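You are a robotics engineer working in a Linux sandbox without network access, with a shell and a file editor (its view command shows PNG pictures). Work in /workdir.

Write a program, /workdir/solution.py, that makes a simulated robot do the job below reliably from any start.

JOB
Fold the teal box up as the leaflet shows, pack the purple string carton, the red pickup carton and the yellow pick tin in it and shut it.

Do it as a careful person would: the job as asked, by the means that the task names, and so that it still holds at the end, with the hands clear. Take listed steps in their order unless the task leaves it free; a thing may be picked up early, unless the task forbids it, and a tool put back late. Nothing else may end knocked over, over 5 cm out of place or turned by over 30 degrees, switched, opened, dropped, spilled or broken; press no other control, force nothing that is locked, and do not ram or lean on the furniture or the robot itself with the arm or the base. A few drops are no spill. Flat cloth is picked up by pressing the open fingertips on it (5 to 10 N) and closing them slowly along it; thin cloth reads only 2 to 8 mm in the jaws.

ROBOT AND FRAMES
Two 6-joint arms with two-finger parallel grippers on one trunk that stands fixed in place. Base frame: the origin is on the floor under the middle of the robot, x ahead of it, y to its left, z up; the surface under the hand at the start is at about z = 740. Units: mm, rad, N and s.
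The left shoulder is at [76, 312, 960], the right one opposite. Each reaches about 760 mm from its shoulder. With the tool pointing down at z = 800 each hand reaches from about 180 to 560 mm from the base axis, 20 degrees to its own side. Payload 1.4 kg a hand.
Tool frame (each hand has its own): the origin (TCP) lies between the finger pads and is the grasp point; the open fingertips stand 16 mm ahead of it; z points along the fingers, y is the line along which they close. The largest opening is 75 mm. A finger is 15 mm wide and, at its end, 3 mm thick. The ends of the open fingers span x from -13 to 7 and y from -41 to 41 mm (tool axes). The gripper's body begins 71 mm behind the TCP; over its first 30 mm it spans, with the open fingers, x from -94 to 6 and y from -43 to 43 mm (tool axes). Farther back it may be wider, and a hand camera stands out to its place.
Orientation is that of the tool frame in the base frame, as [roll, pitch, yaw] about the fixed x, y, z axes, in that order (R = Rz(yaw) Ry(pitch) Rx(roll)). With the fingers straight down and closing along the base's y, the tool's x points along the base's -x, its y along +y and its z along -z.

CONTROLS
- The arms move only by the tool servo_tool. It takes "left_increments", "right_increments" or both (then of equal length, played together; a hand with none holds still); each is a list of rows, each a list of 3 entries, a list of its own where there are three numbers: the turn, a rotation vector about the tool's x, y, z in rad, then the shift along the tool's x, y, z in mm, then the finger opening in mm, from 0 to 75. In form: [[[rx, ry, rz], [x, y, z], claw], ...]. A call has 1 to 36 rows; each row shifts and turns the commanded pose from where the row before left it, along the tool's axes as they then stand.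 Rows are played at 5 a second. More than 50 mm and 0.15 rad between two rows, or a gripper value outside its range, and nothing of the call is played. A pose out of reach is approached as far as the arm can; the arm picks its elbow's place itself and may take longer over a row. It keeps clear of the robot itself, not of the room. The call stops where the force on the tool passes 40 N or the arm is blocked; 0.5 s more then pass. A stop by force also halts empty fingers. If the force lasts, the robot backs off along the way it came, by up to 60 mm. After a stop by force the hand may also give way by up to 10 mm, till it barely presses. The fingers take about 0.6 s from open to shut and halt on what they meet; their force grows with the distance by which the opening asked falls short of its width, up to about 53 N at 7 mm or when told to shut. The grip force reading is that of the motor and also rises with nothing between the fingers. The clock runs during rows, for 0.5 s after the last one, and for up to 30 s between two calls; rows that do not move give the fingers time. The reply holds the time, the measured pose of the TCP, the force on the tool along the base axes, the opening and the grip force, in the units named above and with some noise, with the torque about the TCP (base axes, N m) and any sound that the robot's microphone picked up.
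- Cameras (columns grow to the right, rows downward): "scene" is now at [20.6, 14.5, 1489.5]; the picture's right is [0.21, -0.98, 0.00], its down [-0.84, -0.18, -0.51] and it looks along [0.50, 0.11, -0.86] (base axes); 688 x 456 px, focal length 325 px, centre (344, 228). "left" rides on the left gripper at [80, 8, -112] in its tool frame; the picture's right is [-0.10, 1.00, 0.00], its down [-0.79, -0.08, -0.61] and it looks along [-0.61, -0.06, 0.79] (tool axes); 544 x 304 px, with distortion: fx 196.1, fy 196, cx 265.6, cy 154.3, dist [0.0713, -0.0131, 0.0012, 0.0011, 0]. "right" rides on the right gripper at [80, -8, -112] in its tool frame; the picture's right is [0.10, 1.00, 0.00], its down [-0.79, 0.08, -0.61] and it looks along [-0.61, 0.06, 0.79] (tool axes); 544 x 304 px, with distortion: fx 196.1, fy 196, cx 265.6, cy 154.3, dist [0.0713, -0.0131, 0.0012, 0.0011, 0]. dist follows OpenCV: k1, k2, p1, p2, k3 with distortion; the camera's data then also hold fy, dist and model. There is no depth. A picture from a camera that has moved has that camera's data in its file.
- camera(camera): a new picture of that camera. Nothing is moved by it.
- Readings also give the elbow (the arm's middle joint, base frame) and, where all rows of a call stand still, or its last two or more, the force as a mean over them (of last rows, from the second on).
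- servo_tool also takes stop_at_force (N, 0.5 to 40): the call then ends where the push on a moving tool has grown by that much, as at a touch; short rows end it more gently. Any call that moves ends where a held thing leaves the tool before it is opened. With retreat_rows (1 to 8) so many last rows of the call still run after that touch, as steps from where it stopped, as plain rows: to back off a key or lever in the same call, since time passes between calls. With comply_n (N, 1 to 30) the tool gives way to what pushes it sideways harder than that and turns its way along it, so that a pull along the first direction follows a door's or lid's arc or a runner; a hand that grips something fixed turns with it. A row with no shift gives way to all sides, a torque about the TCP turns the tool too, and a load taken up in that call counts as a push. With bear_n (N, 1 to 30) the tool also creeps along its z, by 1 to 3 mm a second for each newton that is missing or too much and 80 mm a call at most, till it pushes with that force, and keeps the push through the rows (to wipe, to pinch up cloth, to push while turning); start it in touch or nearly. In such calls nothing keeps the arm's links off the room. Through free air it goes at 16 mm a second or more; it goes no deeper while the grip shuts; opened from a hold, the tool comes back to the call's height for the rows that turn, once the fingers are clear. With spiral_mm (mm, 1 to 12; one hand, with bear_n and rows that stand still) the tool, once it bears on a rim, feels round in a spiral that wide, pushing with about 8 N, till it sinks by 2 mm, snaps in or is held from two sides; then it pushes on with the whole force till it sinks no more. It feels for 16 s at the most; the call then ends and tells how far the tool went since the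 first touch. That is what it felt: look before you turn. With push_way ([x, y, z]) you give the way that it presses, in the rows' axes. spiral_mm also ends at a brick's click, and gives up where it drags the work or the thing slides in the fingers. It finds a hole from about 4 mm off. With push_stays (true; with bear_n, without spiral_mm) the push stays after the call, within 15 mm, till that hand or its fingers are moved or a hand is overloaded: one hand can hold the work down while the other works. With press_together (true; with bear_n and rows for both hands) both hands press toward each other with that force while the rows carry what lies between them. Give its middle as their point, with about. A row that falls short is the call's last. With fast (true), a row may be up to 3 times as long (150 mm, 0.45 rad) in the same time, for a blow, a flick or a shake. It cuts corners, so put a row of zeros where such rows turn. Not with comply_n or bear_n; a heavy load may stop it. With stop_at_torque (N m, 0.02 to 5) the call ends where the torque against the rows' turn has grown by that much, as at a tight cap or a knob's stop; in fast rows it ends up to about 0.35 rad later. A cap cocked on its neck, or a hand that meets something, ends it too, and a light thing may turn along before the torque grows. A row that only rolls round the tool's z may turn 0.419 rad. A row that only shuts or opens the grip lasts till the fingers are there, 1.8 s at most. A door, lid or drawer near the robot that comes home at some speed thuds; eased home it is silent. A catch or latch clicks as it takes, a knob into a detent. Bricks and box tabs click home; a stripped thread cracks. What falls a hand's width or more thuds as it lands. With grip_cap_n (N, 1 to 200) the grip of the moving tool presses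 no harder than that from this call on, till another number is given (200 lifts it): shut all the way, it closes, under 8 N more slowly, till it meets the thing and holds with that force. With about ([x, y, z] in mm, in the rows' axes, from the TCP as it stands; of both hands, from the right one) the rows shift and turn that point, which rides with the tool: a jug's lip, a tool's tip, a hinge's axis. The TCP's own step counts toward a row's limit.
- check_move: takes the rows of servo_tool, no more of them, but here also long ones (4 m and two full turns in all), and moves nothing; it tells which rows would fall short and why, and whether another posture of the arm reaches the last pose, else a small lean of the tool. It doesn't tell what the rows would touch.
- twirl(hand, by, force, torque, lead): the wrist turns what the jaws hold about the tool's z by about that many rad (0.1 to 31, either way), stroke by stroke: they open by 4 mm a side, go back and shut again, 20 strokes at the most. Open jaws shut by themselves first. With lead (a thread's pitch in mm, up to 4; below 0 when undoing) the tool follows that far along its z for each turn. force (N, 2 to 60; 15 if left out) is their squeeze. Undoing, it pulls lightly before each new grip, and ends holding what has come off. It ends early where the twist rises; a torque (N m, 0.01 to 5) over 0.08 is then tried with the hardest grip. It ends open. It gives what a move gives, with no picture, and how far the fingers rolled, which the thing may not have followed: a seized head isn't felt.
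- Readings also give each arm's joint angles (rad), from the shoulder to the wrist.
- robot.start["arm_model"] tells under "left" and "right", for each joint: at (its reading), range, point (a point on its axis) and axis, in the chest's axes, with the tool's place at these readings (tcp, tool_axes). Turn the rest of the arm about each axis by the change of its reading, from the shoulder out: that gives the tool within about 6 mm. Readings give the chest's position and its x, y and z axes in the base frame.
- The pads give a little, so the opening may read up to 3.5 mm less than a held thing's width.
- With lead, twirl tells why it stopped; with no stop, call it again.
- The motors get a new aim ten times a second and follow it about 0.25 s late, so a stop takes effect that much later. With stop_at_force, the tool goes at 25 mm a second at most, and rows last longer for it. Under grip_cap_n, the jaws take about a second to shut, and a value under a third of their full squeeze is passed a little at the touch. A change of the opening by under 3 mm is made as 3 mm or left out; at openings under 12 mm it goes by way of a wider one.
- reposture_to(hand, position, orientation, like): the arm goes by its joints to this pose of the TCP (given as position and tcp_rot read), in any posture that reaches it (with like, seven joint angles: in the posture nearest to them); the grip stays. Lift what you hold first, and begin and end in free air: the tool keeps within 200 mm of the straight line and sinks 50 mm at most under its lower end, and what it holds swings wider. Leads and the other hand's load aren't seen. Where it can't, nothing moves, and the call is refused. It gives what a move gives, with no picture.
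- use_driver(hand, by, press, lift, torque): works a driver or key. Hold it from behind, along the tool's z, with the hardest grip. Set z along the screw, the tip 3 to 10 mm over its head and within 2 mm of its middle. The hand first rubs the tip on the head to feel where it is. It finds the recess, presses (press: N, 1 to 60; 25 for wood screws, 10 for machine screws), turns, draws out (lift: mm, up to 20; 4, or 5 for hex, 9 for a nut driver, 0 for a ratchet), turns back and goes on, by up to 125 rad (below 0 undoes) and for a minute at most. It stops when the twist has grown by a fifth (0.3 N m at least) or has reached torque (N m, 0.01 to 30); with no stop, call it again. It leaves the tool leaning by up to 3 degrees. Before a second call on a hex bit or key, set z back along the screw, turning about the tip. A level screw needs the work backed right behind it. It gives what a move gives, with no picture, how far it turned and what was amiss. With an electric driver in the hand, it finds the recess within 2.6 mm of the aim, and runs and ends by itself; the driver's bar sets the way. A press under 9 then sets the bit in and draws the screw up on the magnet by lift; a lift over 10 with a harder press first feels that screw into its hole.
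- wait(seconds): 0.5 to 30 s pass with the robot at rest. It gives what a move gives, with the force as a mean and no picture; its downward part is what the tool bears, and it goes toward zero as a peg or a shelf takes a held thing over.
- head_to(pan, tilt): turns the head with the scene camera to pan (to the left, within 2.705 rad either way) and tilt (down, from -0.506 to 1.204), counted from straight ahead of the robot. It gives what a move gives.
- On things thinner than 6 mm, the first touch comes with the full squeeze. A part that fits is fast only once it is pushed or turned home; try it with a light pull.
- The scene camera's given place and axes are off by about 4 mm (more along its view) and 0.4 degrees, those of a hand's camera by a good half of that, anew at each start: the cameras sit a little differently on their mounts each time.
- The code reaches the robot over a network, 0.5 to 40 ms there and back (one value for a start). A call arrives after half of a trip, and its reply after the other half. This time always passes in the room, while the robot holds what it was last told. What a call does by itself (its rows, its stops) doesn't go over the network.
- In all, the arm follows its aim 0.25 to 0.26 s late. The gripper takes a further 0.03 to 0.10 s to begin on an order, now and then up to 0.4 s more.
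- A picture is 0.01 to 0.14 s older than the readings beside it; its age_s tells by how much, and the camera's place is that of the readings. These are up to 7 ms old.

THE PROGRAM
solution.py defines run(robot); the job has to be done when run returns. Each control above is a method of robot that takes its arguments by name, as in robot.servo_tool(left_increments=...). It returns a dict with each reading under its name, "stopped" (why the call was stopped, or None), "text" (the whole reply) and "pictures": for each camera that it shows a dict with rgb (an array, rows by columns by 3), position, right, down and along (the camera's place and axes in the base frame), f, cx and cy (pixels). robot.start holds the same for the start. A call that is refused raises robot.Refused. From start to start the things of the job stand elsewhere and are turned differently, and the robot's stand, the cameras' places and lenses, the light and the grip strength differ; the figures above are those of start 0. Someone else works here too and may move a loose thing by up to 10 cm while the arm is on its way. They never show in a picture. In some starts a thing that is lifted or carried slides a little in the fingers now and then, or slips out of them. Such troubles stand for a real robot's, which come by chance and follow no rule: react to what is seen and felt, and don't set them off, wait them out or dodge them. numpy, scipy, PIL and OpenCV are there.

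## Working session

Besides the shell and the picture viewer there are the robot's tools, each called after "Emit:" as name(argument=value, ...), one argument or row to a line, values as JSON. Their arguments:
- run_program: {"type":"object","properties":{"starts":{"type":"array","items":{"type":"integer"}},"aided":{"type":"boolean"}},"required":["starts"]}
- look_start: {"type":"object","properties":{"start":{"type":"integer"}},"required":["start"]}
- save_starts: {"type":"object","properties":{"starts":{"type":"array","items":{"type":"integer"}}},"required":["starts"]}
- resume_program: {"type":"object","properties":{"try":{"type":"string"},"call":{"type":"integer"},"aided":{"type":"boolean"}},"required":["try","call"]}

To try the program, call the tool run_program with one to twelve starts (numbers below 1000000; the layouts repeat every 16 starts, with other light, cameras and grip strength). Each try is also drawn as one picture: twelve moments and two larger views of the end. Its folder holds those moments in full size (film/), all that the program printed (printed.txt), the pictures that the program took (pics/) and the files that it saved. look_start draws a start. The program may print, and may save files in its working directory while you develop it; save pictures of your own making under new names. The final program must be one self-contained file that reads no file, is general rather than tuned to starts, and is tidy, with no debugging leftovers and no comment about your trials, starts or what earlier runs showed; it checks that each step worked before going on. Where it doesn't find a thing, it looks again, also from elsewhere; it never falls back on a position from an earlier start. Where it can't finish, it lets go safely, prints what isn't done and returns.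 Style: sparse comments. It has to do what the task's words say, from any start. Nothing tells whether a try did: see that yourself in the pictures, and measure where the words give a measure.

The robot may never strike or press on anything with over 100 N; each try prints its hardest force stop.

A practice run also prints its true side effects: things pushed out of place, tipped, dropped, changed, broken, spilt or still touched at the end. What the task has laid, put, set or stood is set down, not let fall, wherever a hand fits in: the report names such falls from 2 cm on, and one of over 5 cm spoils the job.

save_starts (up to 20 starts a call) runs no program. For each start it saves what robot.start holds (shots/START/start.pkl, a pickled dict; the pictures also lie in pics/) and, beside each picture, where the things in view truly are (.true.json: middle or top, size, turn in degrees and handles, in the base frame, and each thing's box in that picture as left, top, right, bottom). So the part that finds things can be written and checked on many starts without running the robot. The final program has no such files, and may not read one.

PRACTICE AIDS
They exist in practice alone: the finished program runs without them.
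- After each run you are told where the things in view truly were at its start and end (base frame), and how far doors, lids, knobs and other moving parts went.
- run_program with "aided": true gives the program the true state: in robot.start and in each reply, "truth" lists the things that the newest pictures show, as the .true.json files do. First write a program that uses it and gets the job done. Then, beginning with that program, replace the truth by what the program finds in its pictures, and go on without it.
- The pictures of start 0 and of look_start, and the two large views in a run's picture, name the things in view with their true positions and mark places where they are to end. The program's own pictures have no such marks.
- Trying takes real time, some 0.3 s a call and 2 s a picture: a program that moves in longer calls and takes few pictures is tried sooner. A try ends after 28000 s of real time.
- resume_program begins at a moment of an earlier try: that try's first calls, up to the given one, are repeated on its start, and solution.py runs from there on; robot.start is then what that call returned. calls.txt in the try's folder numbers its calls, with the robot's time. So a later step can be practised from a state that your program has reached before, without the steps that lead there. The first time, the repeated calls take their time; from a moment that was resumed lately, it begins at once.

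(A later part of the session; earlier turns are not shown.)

```bash
cd /workdir
for s in 9 11 1 4 5; do echo "=== $s"; sed -n '/STEP 25/,$p' runs/077_start$s/log.txt | sed -n '1,42p' | sed -e 's/fs=.. ns=.. ffe=.. nfe=.. fbe=.. nbe=.. fw=..//; s/fwg=.. nwg=..//' | cut -c1-190; done
```

```text
=== 9
STEP 25 shut the lid | call 327 clock 816.4 real 1526
    823 begin l [-23.2  87.9  31.9] err [ 1.7 -0.1  1.9] F [0.7 0.7 0.3] w 34.1
    825 hold_wall l [-23.4  89.2  31.2] err [1.6 1.1 1.2] F [1.  0.1 0.9] w 8.8
  spot [ 425. -130.   -3.] -> [ 425. -115.   -3.] 0.2s
    828 arrange l [-23.4  87.   31. ] err [ 1.6 -0.9  6.9] F [ 1.2 -2.1  3.7] w 8.8
  look #87 828s trust 0.75 [ 423.4 -117.9   -4.2] roll -0  | T[[ 421. -114.  741.] -4 tilt 0]  wt=82 iw=98 bw=12 lid=12 flap=68 
  choose arrange worth 0.20 room 0.20
    833 begin r [ -20.4 -272.4   48.2] err [-0.4  1.4 -5.4] F [-0.4 -2.4 -1. ] w 0.0
    836 shut r [-18.1 -63.9 184.8] err [ 1.7  1.1 -5.6] F [ 2.3 -0.9 -0.9] w 0.0
         T[[ 421. -114.  741.] -4 tilt 0]  wt=82 iw=98 bw=81 lid=26 flap=68 
    838 shut l [-24.1  89.   31.3] err [0.9 0.8 1.3] F [-1.7  2.   0.8] w 29.8
         T[[ 421. -114.  741.] -4 tilt 0]  wt=82 iw=97 bw=81 lid=26 flap=68 
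    840 shut l [-24.7 160.   80.7] err [ 0.3 -0.  -4.3] F [-3.1  1.2 -2.1] w 0.0
         T[[ 421. -114.  741.] -4 tilt 0]  wt=82 iw=97 bw=81 lid=26 flap=68 
    841 shut r [-14.9  -1.1 108.2] err [4.3 5.  4. ] F [-1.7 -0.4  2. ] w 0.0
         T[[ 421. -114.  741.] -4 tilt 0]  wt=82 iw=97 bw=90 lid=61 flap=68 
    846 begin l [  8.1  66.4 103.3] err [-0.1  3.3 -4.9] F [ 3.1 -2.7  0.2] w 40.2
    849 shut r [ 13.  -93.5  36.3] err [ 2.7  0.7 -1.5] F [ 0.1 -1.7  1.2] w 0.0
         T[[ 421. -114.  741.] -4 tilt 0]  wt=82 iw=97 bw=90 lid=70 flap=69 
    852 shut l [ 6.3 66.5 67.9] err [2.3 7.1 1.6] F [0.  2.5 1.8] w 34.7
    852 shut r [ 12.8 -93.7  36.3] err [ 4.7 -4.8 -4.1] F [ 2.2 -4.4  0.4] w 0.0
         T[[ 421. -114.  741.] -4 tilt 0]  wt=82 iw=97 bw=88 lid=83 flap=93 
    855 press_lid l [ 8.3 68.3 57.4] err [ 11.2 -11.7  24.7] F [ 0.6 -1.2  6.8] w 34.5
         T[[ 421. -113.  741.] -4 tilt 0]  wt=82 iw=97 bw=88 lid=92 flap=88 
    857 press_lid l [  8.6  70.  101.3] err [-1.2 -1.  -5.5] F [ 0.2  1.5 -0.7] w 34.5
         T[[ 421. -112.  741.] -4 tilt 0]  wt=82 iw=97 bw=88 lid=92 flap=88 
    858 shut r [  -2.9 -136.9   69.2] err [-0.9  1.7 -7.5] F [ 4.4 -1.3 -3.3] w 0.0
         T[[ 421. -112.  741.] -4 tilt 0]  wt=82 iw=97 bw=88 lid=92 flap=88 
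  look #97 866s trust 0.82 [ 423.7 -117.    -4.2] roll -0 bw=89 lid=88 flap=73 | T[[ 421. -112.  741.] -4 tilt 0]  wt=82 iw=97 bw=88 lid=92 flap=88 
END 26 | call 357 clock 866.4 T[[ 421. -112.  741.] -4 tilt 0]  wt=82 iw=97 bw=88 lid=92 flap=88 
=== 11
STEP 25 shut the lid | call 342 clock 847.8 real 1669
    854 begin l [-24.9  87.3  33.7] err [ 0.1 -0.7  3.7] F [-1.4  0.9  2.3] w 34.0
    856 hold_wall l [-24.   88.7  33.9] err [1.  0.6 3.9] F [-0.2 -0.6  1.1] w 8.8
  spot [ 425. -130.   -3.] -> [ 425. -115.   -3.] 0.2s
    858 arrange l [-23.4  81.9  33.5] err [ 1.4 -5.8  9.5] F [ 0.8 -2.8  3.5] w 8.8
  look #95 858s trust 0.75 [ 422.9 -125.    -3.9] roll -0  | T[[ 421. -124.  742.] -4 tilt 0]  wt=90 iw=91 bw=13 lid=11 flap=67 
    861 arrange l [-24.   89.8  33.5] err [ 0.7 -7.6  9.6] F [ 0.4 -2.7  2.9] w 8.8
  look #96 861s trust 0.74 [ 424.4 -117.4   -2.7] roll -0  | T[[ 422. -116.  742.] -3 tilt 1]  wt=90 iw=91 bw=13 lid=11 flap=67 
  choose arrange worth 0.20 room 0.20
    867 begin r [ -19.8 -273.2   50.6] err [ 0.2 -0.3 -5. ] F [ 1.1 -5.8 -3.6] w 0.0
    870 shut r [-20.1 -64.2 187. ] err [-0.2 -1.6 -3.3] F [ 2.2 -1.8 -0.9] w 0.0
         T[[ 423. -116.  742.] -3 tilt 1]  wt=90 iw=91 bw=81 lid=24 flap=67 
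    871 shut l [-25.1  91.9  28.9] err [-0.1  3.7 -1.2] F [-1.7  2.4 -0.2] w 29.6
         T[[ 422. -116.  741.] -3 tilt 0]  wt=89 iw=90 bw=82 lid=24 flap=67 
    873 shut l [-24.7 159.7  82.3] err [ 0.2 -0.5 -2.7] F [ 1.2 -1.6 -1.8] w 0.0
         T[[ 422. -116.  741.] -3 tilt 0]  wt=89 iw=90 bw=82 lid=24 flap=67 
    875 shut r [-15.4  -2.3 111.6] err [4.5 4.  6.7] F [-1.3 -0.5  2. ] w 0.0
         T[[ 423. -116.  741.] -3 tilt 0]  wt=89 iw=90 bw=90 lid=58 flap=67 
    879 begin l [  5.3  66.5 107.2] err [-2.9  3.2 -1. ] F [ 2.5 -2.8  1.9] w 40.8
    882 shut r [ 12.6 -93.9  39.6] err [2.5 0.1 1.3] F [ 1.2 -1.2  0.9] w 0.0
         T[[ 423. -116.  741.] -3 tilt 0]  wt=89 iw=90 bw=90 lid=69 flap=70 
    885 shut l [ 5.2 66.6 68.5] err [1.2 7.  2. ] F [0.1 1.3 1.5] w 34.0
    885 shut r [ 12.5 -94.5  39.1] err [ 4.3 -5.9 -1.6] F [-1.4 -0.5  2. ] w 0.0
         T[[ 423. -117.  741.] -3 tilt 0]  wt=89 iw=90 bw=87 lid=85 flap=92 
    889 press_lid l [ 7.4 68.  57.6] err [ 10.1 -12.2  25. ] F [-1.1  0.9  6.7] w 33.6
         T[[ 423. -117.  741.] -3 tilt 0]  wt=89 iw=90 bw=88 lid=92 flap=87 
    890 press_lid l [  7.1  70.2 102.2] err [-2.7 -0.8 -4.7] F [ 5.4 -6.1 -2.1] w 33.6
         T[[ 423. -116.  741.] -3 tilt 0]  wt=89 iw=90 bw=88 lid=92 flap=87 
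    892 shut r [  -2.6 -138.6   73.1] err [-0.7 -0.1 -3.7] F [ 3.2 -0.8 -2.7] w 0.0
         T[[ 423. -116.  741.] -3 tilt 0]  wt=89 iw=90 bw=88 lid=92 flap=87 
  look #106 900s trust 0.85 [ 424.6 -118.2   -2.9] roll -0 bw=91 lid=87 flap=73 | T[[ 423. -116.  741.] -3 tilt 0]  wt=89 iw=90 bw=88 lid=92 flap=87 
END 26 | call 374 clock 899.5 T[[ 423. -116.  741.] -3 tilt 0]  wt=89 iw=90 bw=88 lid=92 flap=87 
=== 1
STEP 25 shut the lid | call 305 clock 758.5 real 1498
    765 begin l [-25.5  88.5  31.4] err [-0.5  0.5  1.4] F [-0.2  0.2  0.6] w 34.1
    767 hold_wall l [-25.4  88.6  30.6] err [-0.5  0.5  0.6] F [-1.7  1.  -0.1] w 8.7
  spot [ 425. -130.   -3.] -> [ 425. -115.   -3.] 0.2s
    769 arrange l [-24.5  88.6  30.4] err [0.5 0.7 6.4] F [-1.7  3.   3.9] w 8.7
  look #85 769s trust 0.70 [ 425.4 -117.2   -3.8] roll -0  | T[[ 432. -110.  741.] -4 tilt 0]  wt=84 iw=97 bw=12 lid=12 flap=68 
  choose arrange worth 0.20 room 0.20
    775 begin r [ -18.5 -271.9   46.9] err [ 1.5  1.3 -8.6] F [ 1.5 -5.9 -4.3] w 0.0
    778 shut r [-18.  -68.1 186.6] err [ 2.  -2.1 -4.2] F [ 3.4 -1.4 -1.5] w 0.0
         T[[ 432. -110.  741.] -4 tilt 0]  wt=84 iw=97 bw=80 lid=24 flap=68 
    780 shut l [-24.7  90.4  30.8] err [0.3 2.4 0.8] F [-1.4  1.9  2.3] w 29.8
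         T[[ 432. -110.  741.] -4 tilt 0]  wt=83 iw=96 bw=80 lid=24 flap=68 
    781 shut l [-26.  161.6  80.4] err [-1.   1.5 -4.6] F [ 0.2 -0.9 -0.6] w 0.0
         T[[ 432. -110.  741.] -4 tilt 0]  wt=83 iw=96 bw=80 lid=24 flap=68 
    783 shut r [-12.9  -2.7 111. ] err [6.5 3.4 6.6] F [-1.5 -1.   1.5] w 0.0
         T[[ 432. -110.  741.] -4 tilt 0]  wt=83 iw=96 bw=90 lid=59 flap=68 
    787 begin l [  6.3  67.7 104.5] err [-1.7  4.9 -3.6] F [ 2.3 -3.2  1.3] w 40.0
    790 shut r [ 14.7 -92.5  35.8] err [ 4.7  1.7 -2.3] F [ 0.3 -1.   2.1] w 0.0
         T[[ 433. -110.  741.] -4 tilt 0]  wt=83 iw=96 bw=90 lid=70 flap=70 
    793 shut l [ 7.4 67.8 88.2] err [ 3.7  9.3 21.5] F [-1.9  4.2  7.4] w 33.2
    793 shut r [ 14.5 -93.3  35.8] err [ 6.4 -4.7 -4.6] F [ 1.1 -2.6  0.8] w 0.0
         T[[ 433. -110.  741.] -4 tilt 0]  wt=83 iw=96 bw=86 lid=79 flap=83 
  SETBACK Setback('the flap has not gone in') ['shut', 'require'] T[[ 433. -110.  741.] -4 tilt 0]  wt=83 iw=96 bw=86 lid=79 flap=83 
  RECOVER
    794 let_go r [  20.2 -101.4   29.4] err [ 5.5 -7.9 -7. ] F [-0.4 -2.8  0.8] w 22.0
    795 let_go r [   4.5 -133.    64.4] err [ 1.6  1.3 -7.3] F [-1.7  1.6 -2.5] w 22.0
    799 let_go l [10.6 65.4 85.1] err [ 0.4  2.  -1.3] F [ 0.6 -0.5  0.4] w 55.2
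    800 let_go l [  6.7  95.7 127. ] err [ 1.2  0.1 -3.8] F [ 6.9 -3.  -0.9] w 55.2
  look #92 804s trust 0.84 [ 426.8 -124.5   -5.4] roll -0 bw=46 lid=43 flap=63 | T[[ 433. -118.  741.] -5 tilt 0]  wt=83 iw=96 bw=45 lid=44 flap=68 
    812 begin l [-24.9  87.3  30.3] err [ 0.1 -0.8  0.4] F [-0.3 -0.3  0.6] w 34.1
    814 hold_wall l [-24.3  88.   30. ] err [ 0.6 -0.   0.1] F [ 0.6 -0.2  0.8] w 8.7
  spot [ 425. -130.   -3.] -> None 1.6s
    816 arrange l [-24.2  88.3  29.6] err [0.7 0.3 5.7] F [-0.  -1.   3.5] w 8.7
  choose arrange worth 0.11 room 0.11
    821 begin r [ -17.9 -148.2  174.2] err [ 2.1 -0.2 -0.6] F [-0.2  1.9 -1.7] w 0.0
    824 shut r [-15.2  -3.7 158.1] err [ 4.5 -4.8  0.2] F [-3.1 -5.6  6. ] w 0.0
         T[[ 436. -118.  741.] -4 tilt 0]  wt=83 iw=97 bw=78 lid=56 flap=64 
    825 shut l [-23.5  90.5  29. ] err [ 1.5  2.4 -1. ] F [-1.2  1.2  0.1] w 29.8
         T[[ 436. -118.  741.] -4 tilt 0]  wt=83 iw=96 bw=78 lid=57 flap=64 
    827 shut l [-22.6 160.7  80.1] err [ 2.3  0.7 -4.9] F [ 0.7 -1.3  0.2] w 0.0
         T[[ 436. -105.  741.] -5 tilt 0]  wt=83 iw=96 bw=76 lid=56 flap=55 
    828 shut r [ -2.4   7.2 133.3] err [16.  12.8 29. ] F [-3.1 -1.7  5.7] w 0.0
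=== 4
STEP 25 shut the lid | call 342 clock 835.6 real 1640
    843 begin l [-26.6  85.3  29.1] err [-1.5 -2.9 -0.8] F [-7.   3.6  2.1] w 33.9
    844 hold_wall l [-25.9  86.   29.7] err [-0.8 -2.2 -0.2] F [ 0.4 -0.6  1.3] w 8.8
  spot [ 425. -130.   -3.] -> [ 425. -130.   -3.] 0.1s
    847 arrange l [-28.9  80.3  29.1] err [-3.9 -7.6  5.3] F [-3.5  1.1  4.2] w 8.8
  look #97 847s trust 0.67 [ 418.1 -140.5   -5. ] roll -0  | T[[ 415. -139.  741.] -5 tilt 0]  wt=87 iw=94 bw=11 lid=11 flap=68 
    849 arrange l [-24.5  86.8  29.1] err [ -2.8 -11.1   5.4] F [ 0.5 -4.   3.5] w 8.8
  look #98 849s trust 0.69 [ 426.  -134.2   -3.2] roll -0  | T[[ 422. -132.  742.] -3 tilt 0]  wt=87 iw=94 bw=11 lid=11 flap=68 
  choose arrange worth 0.17 room 0.17
    855 begin r [ -17.3 -273.    46.1] err [ 2.7  0.8 -7.2] F [-0.1 -1.9 -2.1] w 0.0
    858 shut r [-17.5 -68.1 186.3] err [ 2.4 -2.3 -4.5] F [ 0.7 -2.7  1.8] w 0.0
         T[[ 423. -132.  742.] -3 tilt 0]  wt=87 iw=94 bw=80 lid=25 flap=68 
    859 shut l [-27.4  88.5  29.6] err [-2.4  0.3 -0.4] F [-3.3  4.4  1.3] w 29.7
         T[[ 422. -132.  741.] -3 tilt 0]  wt=86 iw=93 bw=80 lid=25 flap=68 
    861 shut l [-26.8 156.3  77.5] err [-1.8 -3.9 -7.5] F [ 2.3 -1.5 -0.1] w 0.0
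         T[[ 422. -132.  741.] -3 tilt 0]  wt=86 iw=93 bw=80 lid=25 flap=68 
    863 shut r [-15.9  -3.2 109.1] err [3.7 3.2 4.6] F [-2.  -0.8  2.1] w 0.0
         T[[ 423. -132.  741.] -3 tilt 0]  wt=86 iw=93 bw=90 lid=60 flap=68 
    868 begin l [ 5.1 64.3 99.7] err [-3.2  1.1 -8.2] F [ 3.6 -1.9  0.7] w 40.6
    871 shut r [ 15.2 -94.6  36. ] err [ 5.1 -0.5 -2.1] F [-0.7 -0.4  1.4] w 0.0
         T[[ 424. -134.  741.] -4 tilt 0]  wt=86 iw=93 bw=90 lid=72 flap=70 
    874 shut l [ 3.8 67.1 76. ] err [0.4 8.  9.6] F [-0.7  4.2  6. ] w 33.9
    874 shut r [ 15.  -95.9  35.2] err [ 6.8 -7.4 -5.1] F [-1.  -2.9  0.6] w 0.0
         T[[ 424. -134.  741.] -4 tilt 0]  wt=86 iw=93 bw=87 lid=87 flap=48 
    877 press_lid l [ 3.8 67.6 62.6] err [  6.5 -12.7  31.6] F [-0.4 -0.1 10.6] w 33.9
         T[[ 424. -134.  741.] -4 tilt 0]  wt=86 iw=93 bw=88 lid=90 flap=24 
    879 press_lid l [ 7.4 69.5 95.8] err [ -2.3  -1.8 -11.1] F [ 3.2 -1.8 -1.7] w 33.9
         T[[ 424. -134.  741.] -4 tilt 0]  wt=86 iw=93 bw=89 lid=77 flap=47 
    880 shut r [   0.2 -139.4   69.6] err [ 2.1 -0.9 -7.1] F [ 3.6 -1.  -2.7] w 0.0
         T[[ 424. -134.  741.] -4 tilt 0]  wt=86 iw=93 bw=89 lid=77 flap=48 
  look #108 888s trust 0.79 [ 428.2 -135.7   -4.4] roll -0 bw=51 lid=48 flap=12 | T[[ 424. -134.  741.] -4 tilt 0]  wt=86 iw=93 bw=48 lid=52 flap=48 
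  SETBACK Setback('the lid stands ajar') ['shut', 'require'] T[[ 424. -134.  741.] -4 tilt 0]  wt=86 iw=93 bw=48 lid=52 flap=48 
  RECOVER
  look #109 888s trust 0.79 [ 428.  -135.6   -4.4] roll -0  | T[[ 424. -134.  741.] -4 tilt 0]  wt=86 iw=93 bw=48 lid=52 flap=48 
    897 begin l [-25.6  82.9  14.7] err [-0.6 -5.3 -2.2] F [ 0.7 -0.7  0.4] w 33.9
    898 hold_wall l [-25.9  83.8  13.8] err [-0.9 -4.4 -3.1] F [-0.4  1.4  1.3] w 8.4
  spot [ 420. -140.  -10.] -> [ 450. -290.  -10.] 10.7s
    898 arrange l [-82.5 229.1  13.8] err [-0.5 -4.5 -3.1] F [-0.5  1.3  1.3] w 8.4
  SETBACK Setback('a pose is out of reach of the left arm') ['shut', 'fold_flap', 'arrange', 'go', 'go'] T[[ 424. -138.  741.] -4 tilt 0]  wt=86 iw=94 bw=48 lid=51 flap=48 
  RECOVER
  look FAILED #110 T[[ 424. -138.  741.] -4 tilt 0]  wt=86 iw=94 bw=48 lid=51 flap=48 
  RECOVER
=== 5
STEP 25 shut the lid | call 364 clock 897.2 real 1685
    904 begin l [-24.9  85.5  31.6] err [ 0.1 -2.6  1.6] F [ 1.1 -1.   1.2] w 34.0
    906 hold_wall l [-24.3  86.6  30.9] err [ 0.7 -1.6  0.9] F [0.9 0.5 1.2] w 8.6
  spot [ 425. -130.   -3.] -> [ 425. -100.   -3.] 0.2s
    908 arrange l [-25.5  79.2  30.8] err [-0.4 -8.6  6.8] F [ 1.  -3.3  4.1] w 8.6
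  look #103 908s trust 0.67 [ 419.1 -112.1   -5. ] roll -0  | T[[ 418. -111.  741.] -5 tilt 0]  wt=80 iw=100 bw=13 lid=11 flap=67 
    911 arrange l [-23.8  91.8  30.9] err [-1.  -7.4  6.8] F [ 0.2 -4.   4. ] w 8.6
  look #104 911s trust 0.66 [424.7 -99.7  -3. ] roll -0  | T[[423. -99. 742.] -3 tilt 0]  wt=80 iw=100 bw=13 lid=11 flap=67 
  choose arrange worth 0.20 room 0.20
    916 begin r [ -19.  -272.8   54.6] err [ 0.9 -0.6 -4.3] F [ 0.8 -2.6 -1.9] w 0.0
    920 shut r [-17.5 -67.9 186.8] err [ 2.4 -0.5 -4.3] F [ 2.1 -0.6  0.1] w 0.0
         T[[423. -98. 742.] -3 tilt 0]  wt=80 iw=100 bw=81 lid=24 flap=67 
    921 shut l [-27.   89.7  27.3] err [-1.9  1.5 -2.6] F [-2.4  2.8  0.1] w 29.8
         T[[423. -98. 741.] -3 tilt 0]  wt=80 iw=99 bw=81 lid=24 flap=67 
    923 shut l [-26.4 160.7  79.7] err [-1.4  0.5 -5.3] F [ 1.6 -1.7 -1.1] w 0.0
         T[[423. -98. 741.] -3 tilt 0]  wt=80 iw=99 bw=81 lid=24 flap=67 
    924 shut r [-12.5  -2.  109.1] err [7.3 4.4 4.2] F [-0.8 -1.   2. ] w 0.0
         T[[423. -99. 741.] -3 tilt 0]  wt=80 iw=99 bw=90 lid=60 flap=67 
    929 begin l [  6.6  65.8 105.7] err [-1.5  2.7 -2.5] F [ 2.3 -1.2  0.2] w 40.3
    932 shut r [ 14.5 -94.5  36.1] err [ 4.4 -0.3 -2.1] F [-0.3 -0.7  1.3] w 0.0
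         T[[424. -99. 741.] -3 tilt 0]  wt=80 iw=99 bw=90 lid=68 flap=70 
    935 shut l [ 6.6 66.4 84.3] err [ 2.4  7.2 17.5] F [-1.1  4.4  7. ] w 33.8
    935 shut r [ 14.  -95.1  35.3] err [ 5.7 -6.2 -5.3] F [ 0.8 -2.   0.4] w 0.0
         T[[424. -99. 741.] -3 tilt 0]  wt=80 iw=99 bw=86 lid=78 flap=88 
  SETBACK Setback('the flap has not gone in') ['shut', 'require'] T[[424. -99. 741.] -3 tilt 0]  wt=80 iw=99 bw=86 lid=78 flap=88 
  RECOVER
    936 let_go r [  18.7 -103.1   30.7] err [ 4.4 -7.8 -5.5] F [-1.4 -2.8  0.4] w 21.8
    937 let_go r [   3.8 -134.7   65.6] err [ 1.1  0.9 -6.2] F [ 2.5 -0.2 -2.5] w 22.0
    941 let_go l [ 5.4 67.5 82. ] err [-1.3  2.2 -1.7] F [-2.8  1.2 -0.1] w 55.9
    942 let_go l [  3.6  95.1 125.9] err [ 0.9 -1.6 -2.8] F [-3.7  0.7 -0.8] w 55.9
  look #111 946s trust 0.81 [425.  -99.8  -3.4] roll -0 bw=48 lid=40 flap=24 | T[[ 424. -100.  741.] -3 tilt 0]  wt=80 iw=99 bw=45 lid=44 flap=68 
    954 begin l [-26.8  86.7  17.6] err [-1.7 -1.3  0.6] F [0.  0.9 0.5] w 34.0
    955 hold_wall l [-27.2  87.9  16.4] err [-2.1 -0.2 -0.5] F [0.6 0.  0.4] w 8.6
  spot [ 420. -140.  -10.] -> [ 420. -170.    0.] 8.2s
    967 arrange l [-25.6  93.3  15.8] err [-0.5  5.1  4.8] F [-1.1  4.1  2.7] w 8.6
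  look #112 967s trust 0.68 [ 422.5 -164.8    0.2] roll -0  | T[[ 421. -164.  741.] 1 tilt 0]  wt=81 iw=99 bw=45 lid=44 flap=68 
  choose arrange worth -0.01 room 0.01
    972 begin r [  41.  -118.7  233.9] err [ 0.9  3.5 -3.4] F [2.4 0.3 1.2] w 65.0
    974 bend r [  40.3 -122.8  237.1] err [ 0.3 -0.4 -0.2] F [ 1.7 -0.5  1.8] w 1.9
    977 bend r [  42.4 -285.9   74.3] err [ 2.2  4.9 -1.3] F [0.  1.4 1.4] w 1.8
    987 bend r [  28.1 -110.2  243.7] err [-0.3  1.1 -0. ] F [-2.4 -2.   0. ] w 49.7
  look #113 987s trust 0.80 [ 423.  -166.1   -0. ] roll -0 flap=69 bw=6 lid=29 | T[[ 422. -167.  742.] 1 tilt 0]  wt=81 iw=99 bw=8 lid=27 flap=70 
```

```bash
cd /workdir; F='s/fs=.. ns=.. ffe=.. nfe=.. fbe=.. nbe=.. fw=..//; s/fwg=.. nwg=..//'; echo "== 5"; sed -n '/STEP 25/,$p' runs/077_start5/log.txt | sed -n '43,75p' | sed -e "$F" | cut -c1-190; echo "== 3";  sed -n '/STEP 21/,$p' runs/077_start3/log.txt | head -20 | sed -e "$F" | cut -c1-190; echo "== 6"; sed -n '/STEP 19/,$p' runs/077_start6/log.txt | head -24 | sed -e "$F" | cut -c1-330; echo "== 8"; sed -n '/STEP 5/,$p' runs/077_start8/log.txt | head -44 | cut -c1-200
```

```text
== 5
    989 let_go l [-29.   87.9  15.6] err [-1.1  0.7 -1.5] F [-0.3  1.3  0. ] w 30.6
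    990 let_go l [-57.3  85.6  60.9] err [-0.5 -1.4 -3. ] F [ 3.8 -3.3 -0.6] w 30.6
    992 begin l [-25.5  87.   32.4] err [-0.5 -1.2  2.4] F [ 0.5 -1.3  0.8] w 33.6
    994 hold_wall l [-25.   87.   31.9] err [ 0.1 -1.1  1.9] F [-0.2 -0.7  1.3] w 8.6
  spot [ 425. -130.   -3.] -> [ 425. -100.   -3.] 0.2s
    1002 arrange l [-26.2  81.7  31.3] err [-1.1 -6.2  7.3] F [ 0.  -2.8  4.4] w 8.6
  look #115 1002s trust 0.75 [ 422.1 -109.4   -3.2] roll -0  | T[[ 421. -109.  742.] -3 tilt 0]  wt=80 iw=99 bw=8 lid=27 flap=70 
    1004 arrange l [-24.2  90.7  31.4] err [-1.2 -6.6  7.3] F [ 1.2 -4.1  3.8] w 8.6
  look #116 1004s trust 0.77 [ 423.9 -101.    -3.9] roll -0  | T[[ 422. -100.  742.] -4 tilt 0]  wt=80 iw=99 bw=8 lid=27 flap=70 
  choose arrange worth 0.20 room 0.20
    1010 begin r [ -17.4 -264.1   67. ] err [ 2.5  0.4 -5.2] F [ 0.7 -4.2  0.8] w 0.0
    1013 shut r [-12.9 -31.6 178.5] err [ 6.9 -4.5  1. ] F [-0.7 -3.7  1.6] w 0.0
         T[[427. -95. 742.] -3 tilt 1]  wt=81 iw=99 bw=64 lid=59 flap=70 
    1014 shut l [-27.4  92.3  28.5] err [-2.3  4.1 -1.4] F [-1.1  1.6 -0.1] w 29.8
         T[[427. -91. 741.] -4 tilt 0]  wt=80 iw=99 bw=64 lid=59 flap=70 
    1016 shut l [-26.7 161.7  77.8] err [-1.5  1.6 -7.1] F [ 0.2 -0.2 -0.4] w 0.0
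         T[[427. -91. 741.] -4 tilt 0]  wt=80 iw=99 bw=64 lid=59 flap=70 
    1017 shut r [  2.4   1.5 132.4] err [21.7  7.7 26.5] F [-2.3 -2.   7.1] w 0.0
         T[[447. -35. 741.] -10 tilt 0]  wt=80 iw=99 bw=63 lid=59 flap=70 
    1022 begin l [  7.3  64.8 106. ] err [-0.8  1.9 -2.2] F [10.1 -8.   1.4] w 40.7
    1025 shut r [ 14.8 -94.4  37.1] err [ 4.6 -0.3 -1.1] F [ 0.6 -1.2  0.1] w 0.0
         T[[427.  50. 741.] -1 tilt 0]  wt=80 iw=99 bw=11 lid=29 flap=70 
    1028 shut l [ 3.3 59.3 67.7] err [-0.7  0.3  1.1] F [ 0.8 -0.3  1.4] w 33.7
    1028 shut r [ 10.9 -90.4  37. ] err [ 2.9 -1.6 -3.8] F [ 0.  -0.3  0.2] w 0.0
         T[[427.  50. 741.] -1 tilt 0]  wt=80 iw=99 bw=11 lid=29 flap=70 
    1032 press_lid l [-9.6 84.7 24.8] err [-0.9  0.4 -1. ] F [-1.9  2.4 -0.1] w 33.7
         T[[427.  50. 741.] -1 tilt 0]  wt=80 iw=99 bw=11 lid=29 flap=70 
    1034 press_lid l [ 8.6 73.2 99.6] err [-1.1  2.1 -7.1] F [-7.3  6.8 -1.8] w 33.7
         T[[427.  50. 741.] -1 tilt 0]  wt=80 iw=99 bw=11 lid=29 flap=70 
    1035 shut r [  -1.6 -137.4   69.4] err [ 0.2  1.2 -7.4] F [ 0.5 -0.3 -2. ] w 0.0
         T[[427.  50. 741.] -1 tilt 0]  wt=80 iw=99 bw=11 lid=29 flap=70 
  look FAILED #126 T[[427.  50. 741.] -1 tilt 0]  wt=80 iw=99 bw=11 lid=29 flap=70 
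  SETBACK Setback('the box cannot be made out') ['shut', 'look', 'look'] T[[427.  50. 741.] -1 tilt 0]  wt=80 iw=99 bw=11 lid=29 flap=70 
== 3
STEP 21 set the box ready | call 274 clock 714.5 real 1382
  spot [ 405. -120.  -20.] -> [ 405. -120.  -20.] 0.1s
    722 arrange l [-20.7  83.9  15. ] err [ 3.9 -4.4  4.2] F [ 0.8 -1.8  2.9] w 8.7
  look #73 722s trust 0.84 [ 406.8 -128.2  -19.9] roll -0  | T[[ 406. -131.  741.] -20 tilt 0]  wt=84 iw=96 bw=13 lid=12 flap=68 
    724 arrange l [-26.6  89.7  14.8] err [ 2.4 -5.7  4. ] F [ 1.  -1.5  2.9] w 8.7
  look #74 724s trust 0.83 [ 403.  -121.2  -20.5] roll -0  | T[[ 402. -124.  742.] -20 tilt 0]  wt=84 iw=96 bw=12 lid=12 flap=68 
  choose arrange worth 0.20 room 0.20
    726 let_go l [-26.2  89.8  14. ] err [-0.4 -1.6 -1.7] F [0.4 0.1 0.1] w 30.7
    727 let_go l [-54.4  89.4  58.5] err [ 1.2 -1.8 -3.4] F [ 3.  -1.5 -0.5] w 30.7
STEP 22 pack the purple string carton | call 281 clock 726.9 real 1407
  look FAILED #75 T[[342. 490. 905.] 44 tilt 11]  wt=76 iw=103 bw=14 lid=12 flap=68 
  SETBACK Setback('the box cannot be made out') ['pack', 'bring_in_reach', 'look', 'look'] T[[342. 490. 905.] 44 tilt 11]  wt=76 iw=103 bw=14 lid=12 flap=68 
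  RECOVER
  look FAILED #76 T[[342. 490. 905.] 44 tilt 11]  wt=76 iw=103 bw=14 lid=12 flap=68 
  RECOVER
  look FAILED #77 T[[341. 490. 905.] 44 tilt 11]  wt=76 iw=103 bw=14 lid=12 flap=68 
  RECOVER
  look FAILED #78 T[[341. 490. 905.] 44 tilt 11]  wt=76 iw=103 bw=14 lid=12 flap=68 
  RECOVER
  look FAILED #79 T[[341. 490. 905.] 44 tilt 11]  wt=76 iw=103 bw=14 lid=12 flap=68 
== 6
STEP 19 fold the near wing in | call 246 clock 616.6 real 1201
  spot [ 430. -135.  -55.] -> [ 430. -150.  -65.] 3.4s
    628 arrange l [-22.   88.7  20.6] err [2.7 0.4 9.5] F [-2.2 -1.2  3.2] w 8.6
  look #66 628s trust 0.75 [ 430.2 -154.   -65.2] roll -0  | T[[ 430. -155.  741.] -65 tilt 0]  wt=83 iw=98 bw=39 lid=13 fwg=91
  choose arrange worth 0.06 room 0.06
      ! ["right hand out of reach, approached as far as the arm can: row 34 (row 34: the arm would meet the robot's body; short by 5.0 mm and 0.035 rad)"]
  SETBACK Setback('a pose was out of reach') ['fold_wing', 'bend', 'begin', 'travel', 'go', 'go', 'play'] T[[ 430. -155.  741.] -65 tilt 0]  wt=83 iw=98 bw=39 lid=13 fwg=91
  RECOVER
    638 let_go r [-142.2 -230.5  172.8] err [ 0.5  5.4 -3.8] F [ 0.6 -1.5 -1.2] w 75.0
      ! ["right hand out of reach, approached as far as the arm can: row 1 (row 1: the arm would meet the robot's body; short by 14.0 mm and 0.0 rad)"]
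    638 let_go r [-146.1 -237.5  183. ] err [ 10.   29.7 -36.8] F [ 2.8  1.3 -1.3] w 75.0
  RECOVER
    640 let_go r [-134.2 -209.2  147.7] err [ 11.3  29.2 -35.8] F [-0.1 -1.5  0.7] w 75.0
    640 let_go r [-149.8 -239.   188. ] err [  9.9  29.9 -39. ] F [ 4.7  1.8 -3.4] w 75.0
  look #67 649s trust 0.76 [ 430.4 -154.   -65.2] roll -0  | T[[ 430. -155.  741.] -65 tilt 0]  wt=83 iw=98 bw=39 lid=13 fwg=91
  spot [ 430. -135.  -55.] -> None 1.5s
    652 arrange l [-22.8  89.6  20.5] err [1.9 1.3 9.4] F [-4.9 -2.6  2.4] w 8.6
  choose arrange worth 0.06 room 0.06
      ! ["right hand out of reach, approached as far as the arm can: row 32 (row 32: the arm would meet the robot's body; short by 4.0 mm and 0.035 rad)"]
  SETBACK Setback('a pose was out of reach') ['fold_wing', 'bend', 'begin', 'travel', 'go', 'go', 'play'] T[[ 433. -157.  741.] -65 tilt 0]  wt=83 iw=98 bw=38 lid=13 fwg=91
  RECOVER
    660 let_go r [-139.5 -233.6  181.1] err [ 2.3  3.9 -0.2] F [ 0.1 -0.3 -1.2] w 75.0
      ! ["right hand out of reach, approached as far as the arm can: row 1 (row 1: the arm would meet the robot's body; short by 11.0 mm and 0.0 rad)"]
    661 let_go r [-143.1 -240.4  194.3] err [ 11.8  28.5 -30.2] F [-3.5  2.3  0.1] w 75.0
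== 8
STEP 5 take hold of the blank | call 65 clock 155.6 real 207
  choose take_hold worth 0.19 room 0.20
    165 begin r [-144.6  -28.3   14.4] err [ 0.4  1.6 -0.6] F [ 0.1 -1.1  0.7] w 0.0
    165 begin l [-12.8 201.  133.6] err [-2.8 -0.4 -0.5] F [-2.   0.7 -0.4] w 75.0
    168 take_hold r [-146.   -28.8   -0.6] err [1.5 1.4 6.2] F [-0.1 -0.6  7.1] w 0.0
    169 take_hold r [-145.9  -29.2    0.7] err [3.4 1.1 4.7] F [ 0.7 -0.   5.9] w 0.0
    174 take_hold l [-10.5 150.5  30.7] err [-0.5  1.3  4.6] F [-3.1  1.9  0.6] w 75.0
    176 take_hold r [-148.2  -29.8   11.2] err [-3.   0.1 -3.8] F [ 2.5  0.6 -3.5] w 0.0
    177 take_hold r [-146.6  -29.1   42.4] err [-1.6  0.9 -2.5] F [-0.5  1.6 -2.1] w 0.0
    181 take_hold l [ -8.3 147.6  18.6] err [ 1.6 -4.8 16.3] F [-1.   0.8  3.4] w 7.9
  look #25 184s trust 0.84 [ 465.3 -232.9   -0.4] roll -0  | T[[ 468. -225.  741.] 0 tilt 0] fw=3 wt=14 iw=17
STEP 6 raise the near side | call 78 clock 184.0 real 246
  spot [ 425. -165.    0.] -> [ 445. -180.    0.] 2.4s
  choose raise_side worth 0.17 room 0.20
    191 raise_side l [-10.2 225.6  71.3] err [ 2.3 -3.2  6. ] F [-5.6  0.6  1. ] w 2.2
  look #26 191s trust 0.62 [ 473.8 -174.4    6.3] roll 9  | T[[ 478. -167.  767.] 7 tilt 9] fs=2 fbe=3 fw=11 wt=15 iw=21 bw=2
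  choose raise_side worth 0.08 room 0.10
    198 begin r [-121.2  -19.2    5. ] err [-0.1  0.8  1.9] F [-0.5 -1.1  2. ] w 64.0
    201 raise_side r [-118.5  -18.     8. ] err [-2.8  1.9 -3.1] F [-2.4 -0.4 -1.8] w 4.6
  look #27 201s trust 0.50 [ 484.6 -171.7    7.9] roll 7 ns=32 | T[[ 488. -162.  766.] 8 tilt 9] fs=3 ns=28 fbe=3 fw=11 wt=15 iw=22 bw=2
    205 raise_side l [-24.9 172.   -5.5] err [-4.7 -3.4 12.1] F [ 4.  -1.1  1.9] w 2.2
    205 raise_side r [-116.6  -16.8   -2.2] err [-0.   0.4  3.2] F [-2.5 -0.9  2.5] w 4.0
    208 raise_side r [-78.4 -19.   33.3] err [ 3.5  0.8 11.2] F [-3.   0.3  4.8] w 2.0
    211 raise_side r [-118.3  -18.9   85.9] err [-1.1  1.1 -4.4] F [-0.6 -0.  -2.9] w 60.3
  look #28 211s trust 0.33 [ 486.9 -178.1    8.6] roll -0 ns=47 | T[[ 473. -164.  752.] 9 tilt 6] ns=68 fbe=3 fw=2 wt=16 iw=30 nwg=2
  SETBACK Setback('the near side has not come up') ['raise_side', 'require'] T[[ 473. -164.  752.] 9 tilt 6] ns=68 fbe=3 fw=2 wt=16 iw=30 nwg=2
  RECOVER
    214 let_go r [-133.6   -8.7   85.9] err [ 1.  -0.2 -1. ] F [ 0.5 -0.4  1.1] w 75.0
    215 let_go r [-144.2  -38.6  127.4] err [-1.4  0.7 -4.3] F [-0.3  1.6 -3. ] w 75.0
    221 recover l [-29.1 180.1  29.9] err [  1.7 -11.1  25.5] F [ 6.7 -1.4  3.5] w 2.2
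  look #30 221s trust 0.41 [ 486.8 -173.6    9.4] roll -0  | T[[ 474. -162.  751.] 11 tilt 5] ns=68 wt=14 iw=33 nwg=2
  spot [ 425. -165.    0.] -> [ 425. -165.    0.] 2.1s
  choose raise_side worth 0.17 room 0.20
    227 raise_side l [-35.5 193.   86.5] err [ 1.3 -2.2  2.4] F [-4.1  0.8  0.2] w 2.0
  look #31 227s trust 0.44 [ 426.5 -154.5   -2.8] roll 12  | T[[ 423. -150.  780.] 0 tilt 12] ns=68 fw=2 wt=12 iw=28 bw=4
  choose raise_side worth 0.08 room 0.14
    233 begin r [-108.4  -18.1   19.1] err [1.  1.9 0.4] F [-0.6 -0.6  1.7] w 27.9
    236 raise_side r [-116.1  -21.2    7.9] err [-1.5 -1.2 -4.4] F [ 0.5 -0.4 -0.2] w 2.0
  look #32 236s trust 0.52 [ 430.3 -156.2   -1.1] roll 10 ns=38 | T[[ 429. -150.  779.] 1 tilt 11] ns=44 fw=3 wt=12 iw=27 bw=4 lid=3
    239 raise_side l [-29.1 162.4 -31.1] err [-3.6 -7.6 11.1] F [ 3.4 -1.   2.7] w 2.2
    239 raise_side r [-116.1  -23.4  -34.1] err [-3.7 -1.4 -1.3] F [-2.6  1.2 -0.2] w 2.0
    242 raise_side r [-90.7 -21.   19.2] err [-2.6 -0.4  5.3] F [-2.9  2.   1.5] w 2.0
    245 raise_side r [-118.3  -21.1   86.9] err [-1.  -1.1 -3.3] F [ 0.3  0.6 -1.8] w 59.6
  look #33 245s trust 0.38 [ 427.4 -174.1   -0.6] roll -0 ns=47 | T[[ 412. -156.  751.] 0 tilt 8] ns=73 wt=14 iw=32
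```

```bash
cd /workdir; cat src/b.py
```

```text
# ---------------------------------------------------------------- the box

CARD = 3.2
# On the flat blank x runs to the far side and y to the front wall.
# panel: parent, a point of its crease, the way it runs from there
CREASES = {
    'far side': ('base', (101.5, 0), (1, 0)), 'near side': ('base', (-101.5, 0), (-1, 0)),
    'far front ear': ('far side', (101.5, 88.2), (0, 1)), 'near front ear': ('near side', (-101.5, 88.2), (0, 1)),
    'far back ear': ('far side', (101.5, -88.2), (0, -1)), 'near back ear': ('near side', (-101.5, -88.2), (0, -1)),
    'front wall': ('base', (0, 91.5), (0, 1)), 'wall top': ('front wall', (0, 144.6), (0, 1)),
    'inner wall': ('wall top', (0, 151.4), (0, 1)),
    'back wall': ('base', (0, -91.5), (0, -1)), 'lid': ('back wall', (0, -144.9), (0, -1)), 'flap': ('lid', (0, -317), (0, -1)),
    'far wing': ('lid', (96.8, -230), (1, 0)), 'near wing': ('lid', (-96.8, -230), (-1, 0))}


def strip(x0, y0, x1, y1):
    return [(x0, y0), (x1, y1), (-x1, y1), (-x0, y0)]


SHAPES = {
    'base': strip(101.5, -91.5, 101.5, 91.5), 'front wall': strip(101.5, 91.5, 101.5, 144.6),
    'wall top': strip(101.5, 144.6, 99.2, 151.4), 'inner wall': strip(99.2, 151.4, 96.1, 203),
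    'back wall': strip(101.5, -144.9, 101.5, -91.5), 'lid': strip(96.8, -317, 96.8, -144.9), 'flap': strip(80.8, -362, 92.6, -317),
    'far side': [(101.5, -88.2), (155, -88.2), (155, 88.2), (101.5, 88.2)],
    'far front ear': [(104.5, 88.2), (153.1, 88.2), (153.1, 130), (143, 147.7), (104.5, 147.7)],
    'far wing': [(96.8, -310.5), (142, -293), (142, -198), (128, -173), (113, -156.2), (96.8, -149.5)]}
SHAPES['far back ear'] = [(x, -y) for x, y in SHAPES['far front ear'][::-1]]
SHAPES.update({k.replace('far', 'near'): [(-x, y) for x, y in v[::-1]] for k, v in SHAPES.items() if 'far' in k})
PANELS = ['base'] + list(CREASES)


def borders(polygon):
    corners = np.array(polygon, float)
    sides = np.roll(corners, -1, 0) - corners
    return corners, sides, sides[:, ::-1] * [1, -1] / np.linalg.norm(sides, axis=1)[:, None]


BORDERS = [borders(SHAPES[name]) for name in PANELS]


def inside(k, xy):
    corners, _, normals = BORDERS[k]
    return (xy @ normals.T < (corners * normals).sum(1)).all(-1)


def rim():
    """Points round both faces of each panel: panel, place, outward normal, face, whether the card is cut there."""
    rows = []
    for k, border in enumerate(BORDERS):
        for corner, side, normal in zip(*border):
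            n = int(np.linalg.norm(side) / 6)
            for t in (np.arange(n) + 0.5) / max(n, 1):
                p = corner + side * t
                cut = not any(inside(j, p + normal) for j in range(len(PANELS)))
                if not (p[1] > 202 and 34 < abs(p[0]) < 76):
                    rows += [(k, (*p, CARD * (1 + face) / 2), (*normal, 0), face, cut) for face in (1, -1)]
    return [np.array(column) for column in zip(*rows)]


RIM_PANEL, RIM_POINT, RIM_NORMAL, RIM_FACE, RIM_CUT = rim()


def hangs_on(panel, crease):
    return panel != 'base' and (panel == crease or hangs_on(CREASES[panel][0], crease))


HANGS = np.array([[hangs_on(panel, crease) for crease in CREASES] for panel in PANELS])


class Box:
    """The blank: the pose of its base and the angles of its creases, in degrees."""

    def __init__(self, o, B, angles=None):
        self.o, self.B = o, B
        self.angles = angles or dict.fromkeys(CREASES, 0.0)
        self.frames = {'base': (o, B)}

    def but(self, angles=(), o=None, B=None):
        return Box(self.o if o is None else o, self.B if B is None else B, {**self.angles, **dict(angles)})

    def placed(self, x, y, heading):
        return self.but(o=V(x, y, TABLE), B=Rz(heading))

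    def turned(self, point, turn):
        return self.but(o=point + turn @ (self.o - point), B=turn @ self.B)

    def level(self):
        return self.placed(*self.place)

    def slid(self, place, n=4):
        return [self.placed(*(self.place + (place - self.place) * t)) for t in shares(n)]

    @property
    def place(self):
        return V(*self.o[:2], np.degrees(np.arctan2(-self.B[0, 1], self.B[1, 1])))

    def frame(self, panel):
        """Where the flat blank's coordinates of this panel are now."""
        if panel not in self.frames:
            parent, point, way = CREASES[panel]
            o, B = self.frame(parent)
            point, Q = V(*point, CARD / 2), rot(V(way[1], -way[0], 0) * np.radians(self.angles[panel]))
            self.frames[panel] = o + B @ (point - Q @ point), B @ Q
        return self.frames[panel]

    def point(self, x, y, z=CARD / 2, panel='base'):
        o, B = self.frame(panel)
        return o + B @ V(x, y, z)

    def rim(self):
        o, B = (np.array(part)[RIM_PANEL] for part in zip(*map(self.frame, PANELS)))
        return o + np.einsum('nij,nj->ni', B, RIM_POINT), np.einsum('nij,nj->ni', B, RIM_NORMAL), B[:, :, 2] * RIM_FACE[:, None]

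    def cloud(self):
        middles = [self.point(x, y + y0, panel=panel) for panel, y0 in (('base', 0), ('lid', -231))
                   for x in (-66, -22, 22, 66) for y in (-60, -20, 20, 60)]
        return dots(np.vstack([self.rim()[0][::6], middles]))

    def first_hit(self, eye, X, skip):
        """How far along each ray from the eye to X the first panel lies, as a share of the way."""
        first = np.full(len(X), np.inf)
        for k, panel in enumerate(PANELS):
            o, B = self.frame(panel)
            start, way = (eye - o) @ B, (X - eye) @ B
            t = (CARD / 2 - start[2]) / (way[:, 2] + 1e-9)
            hit = (t > 0) & (skip != k) & inside(k, start[:2] + t[:, None] * way[:, :2])
            first[hit] = np.minimum(first, t)[hit]
        return first

    def moved(self, x):
        return Box(self.o + x[:3], rot(np.radians(x[3:6])) @ self.B, {k: a + d for (k, a), d in zip(self.angles.items(), x[6:])})

    def motions(self, X, panels):
        """How points of these panels move with each of the numbers that moved takes."""
        pivots, axes = [self.o] * 3, list(np.eye(3))
        for parent, point, way in CREASES.values():
            pivots.append(self.point(*point, panel=parent))
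            axes.append(self.frame(parent)[1] @ V(way[1], -way[0], 0))
        turns = np.radians(np.cross(np.array(axes), X[:, None] - np.array(pivots)))
        turns[:, 3:] *= HANGS[panels][:, :, None]
        return np.concatenate([np.broadcast_to(np.eye(3), (len(X), 3, 3)), turns], 1)


# ---------------------------------------------------------------- seeing

def camera_pose(picture):
    u, _, vt = np.linalg.svd(np.array([picture['right'], picture['down'], picture['along']], float).T)
    return V(*picture['position']), u @ vt


def project(picture, pose, X):
    Y = (X - pose[0]) @ pose[1]
    z = np.maximum(Y[..., 2], 1e-3)
    x, y = Y[..., 0] / z, Y[..., 1] / z
    if 'dist' in picture:
        k1, k2, p1, p2, k3 = picture['dist']
        r2 = np.minimum(x * x + y * y, 3.5)
        g = 1 + r2 * (k1 + r2 * (k2 + r2 * k3))
        x, y = x * g + 2 * p1 * x * y + p2 * (r2 + 2 * x * x), y * g + p1 * (r2 + 2 * y * y) + 2 * p2 * x * y
    return np.stack([picture['f'] * x + picture['cx'], picture.get('fy', picture['f']) * y + picture['cy']], -1) - 0.5


def sample(image, u):
    return map_coordinates(image, [u[..., 1], u[..., 0]], order=1, cval=np.nan)


class View:
    """A picture, the true pose of its camera, and balls round the arms that hide things in it."""

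    def __init__(self, picture, pose, balls):
        self.picture, self.pose = picture, pose
        self.rgb = picture['rgb'].astype(np.float32)
        r, g, b = np.moveaxis(cv2.GaussianBlur(self.rgb, (0, 0), 0.5), -1, 0)
        self.teal = (np.minimum(g, 1.15 * b) - r) / (np.maximum(r, g) + 20)
        self.warmth = r - 0.5 * g
        self.balls = balls[np.linalg.norm(balls[:, :3] - pose[0], axis=1) > balls[:, 3] + 5]

    def pixels(self, X):
        return project(self.picture, self.pose, X)

    def shows(self, X):
        u, way, to = self.pixels(X), X - self.pose[0], self.balls[:, :3] - self.pose[0]
        length = np.linalg.norm(way, axis=-1)[..., None]
        along = way @ to.T / length
        hidden = ((to * to).sum(1) - along ** 2 < self.balls[:, 3] ** 2) & (along > 0) & (along < length + self.balls[:, 3])
        return ~hidden.any(-1) & (u > 3).all(-1) & (u < V(*self.teal.shape[::-1]) - 4).all(-1)

    def edges(self, box, inner=True):
        """The rim points at which the teal should be seen to end: index, place, pixel, normal, expected strength."""
        X, out, face = box.rim()
        eye = self.pose[0]
        way = X - eye
        far = np.linalg.norm(way, axis=1)
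        way /= far[:, None]
        k = np.flatnonzero(((face * way).sum(1) < -0.1) & self.shows(X))
        X, out, face, way, scale = X[k], out[k], face[k], way[k], far[k] / self.picture['f']
        aside = np.cross(np.cross(out, face), way)
        aside *= (np.sign((aside * out).sum(1)) / (np.linalg.norm(aside, axis=1) + 1e-9))[:, None]
        hit = box.first_hit(eye, np.vstack([X - out, X + aside * (2 * scale + 2)[:, None]]), np.tile(RIM_PANEL[k], 2))
        before, beside = hit[:len(k)], hit[len(k):]
        cut = RIM_CUT[k] * np.clip(-(out * way).sum(1) * CARD / scale, 0, 1)
        strength = np.where(np.isinf(beside), 1, 0.6 * cut * inner) * (before > 1)
        u = self.pixels(X)
        d = self.pixels(X + np.cross(out, face)) - u
        n = d[:, ::-1] * [1, -1] / (np.linalg.norm(d, axis=1)[:, None] + 1e-9)
        n *= np.sign(((self.pixels(X + aside) - u) * n).sum(1))[:, None]
        keep = strength > 0.25
        return k[keep], X[keep], u[keep], n[keep], strength[keep]

    def search(self, u, n, radius):
        """How far along each normal the teal ends, and how clearly."""
        s = np.arange(-radius - 2, radius + 2.1, 0.5)
        line = u[:, None] + s[:, None] * n[:, None]
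        teal, warmth = np.clip(sample(self.teal, line), 0, 0.45) / 0.45, sample(self.warmth, line)
        drop = np.nan_to_num((np.maximum(teal[:, :-8], teal[:, 2:-6]) - np.minimum(teal[:, 5:-3], teal[:, 7:-1])))
        rise = np.nan_to_num(warmth[:, 5:-3] - warmth[:, 3:-5])
        rows, s = np.arange(len(u)), s[4:-4]
        k = (drop * np.sqrt(np.clip(rise, 0, None)) * np.exp(-(s / radius) ** 2)).argmax(1)
        k = np.clip(k, 1, len(s) - 2)
        a, b, c = rise[rows, k - 1], rise[rows, k], rise[rows, k + 1]
        return s[k] + 0.5 * np.clip(0.5 * (a - c) / np.minimum(a - 2 * b + c, -1e-6), -1, 1), drop[rows, k] * (b > 2)

    def support(self, box, panels=PANELS):
        """The weight of edges that are seen where they should be, and of all that should be seen."""
        k, X, u, n, strength = self.edges(box)
        offset, drop = self.search(u, n, 2.5)
        slack = 0.9 + 1.5 * self.picture['f'] / np.linalg.norm(X - self.pose[0], axis=1)
        strength = strength * np.isin(RIM_PANEL[k], [PANELS.index(p) for p in panels])
        return V(strength @ (np.clip(drop / (0.5 * strength + 1e-9), 0, 1) * np.exp(-(offset / slack) ** 2)), strength.sum())


def merit(views, box, panels=PANELS):
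    seen, due = sum(view.support(box, panels) for view in views)
    return seen - 0.4 * due


def fit(views, guess, spread, radii=(10, 7, 5, 3, 3, 2), x=None):
    """Fit the box to the edges in the views. spread: how far each of its numbers may be from the guess."""
    x = np.zeros(len(spread)) if x is None else x
    for radius in radii:
        box, parts = guess.moved(x * spread), []
        for view in views:
            k, X, u, n, strength = view.edges(box, radius < 6)
            offset, drop = view.search(u, n, radius)
            pull = np.stack([((view.pixels(X + e) - u) * n).sum(1) for e in np.eye(3)], 1)
            noise = np.sqrt(0.5 + (pull ** 2).sum(1))
            J = np.einsum('nji,ni->nj', box.motions(X, RIM_PANEL[k]), pull) * spread
            parts.append((J / noise[:, None], offset / noise, strength * (drop > 0.3 * strength)))
        J, e, weight = map(np.concatenate, zip(*parts))
        dx = np.zeros(len(x))
        for _ in range(4):
            w = weight / (1 + ((e - J @ dx) / (0.3 * radius)) ** 2) / (1 + (0.5 * radius) ** 2)
            information = (J.T * w) @ J
            dx = np.linalg.solve(information + np.eye(len(x)), (J.T * w) @ e - x)
        x = x + dx
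    return guess.moved(x * spread), x, information


def trust(views, box, panels=PANELS):
    seen, due = sum(view.support(box, panels) for view in views)
    return seen / (due + 5)


def locate(views, guess, spread, doubts=()):
    """The best of several fits; doubts gives the range through which a crease has to be tried."""
    def worth(fitted):
        return merit(views, fitted[0]) - 0.5 * fitted[1] @ fitted[1]
    starts = np.random.default_rng(0).normal(size=(6, len(spread))) * (np.arange(len(spread)) < 6)
    box = max((fit(views, guess, spread, x=x) for x in [None, *starts]), key=worth)[0]
    singles, linked = [(k,) for k in doubts], [('back wall', 'lid')] * ('back wall' in doubts and 'lid' in doubts)
    for groups in (linked + singles, singles) if doubts else ():
        for group in groups:
            trials = [dict(zip(group, angles)) for angles in product(*(np.arange(doubts[k][0], doubts[k][1] + 1, 3.0 * len(group)) for k in group))]
            box = box.but(max(trials, key=lambda t: merit(views, box.but(t)) - 0.03 * sum(abs(t[k] - guess.angles[k]) for k in t)))
        box = fit(views, guess.but({k: box.angles[k] for k in doubts}, box.o, box.B), spread, (4, 3, 2))[0]
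    return box


def spread_of(shift, rise, tilt, turn, bend):
    return np.r_[shift, shift, rise, tilt, tilt, turn, [bend] * len(CREASES)]


def corrected(pose, seen, box):
    """Where a camera truly is that, from this pose, takes the box for seen."""
    Q = box.B @ seen.B.T
    return box.o + Q @ (pose[0] - seen.o), Q @ pose[1]


def sight(view, box):
    """The true pose of a hand's camera, from its view of the flat blank, and a weight matrix for it."""
    spread = spread_of(30, 15, 4, 4, 0)
    starts = np.random.default_rng(0).normal(size=(5, len(spread))) * 0.6
    seen, _, information = max((fit([view], box, spread, (30, 20, 12, 7, 4, 3, 2, 2), x) for x in [None, *starts]), key=lambda f: merit([view], f[0]))
    if trust([view], seen) < 0.7:
        return None
    lever = np.eye(6)
    lever[:3, 3:] = np.radians(np.cross(np.eye(3), view.pose[0] - box.o)).T
    lever *= spread[:6]
    scatter = lever @ np.linalg.inv(4 * information[:6, :6] + np.eye(6)) @ lever.T + np.diag([0.1] * 3 + [0.008] * 3)
    return corrected(view.pose, seen, box), np.linalg.cholesky(np.linalg.inv(scatter)).T
```

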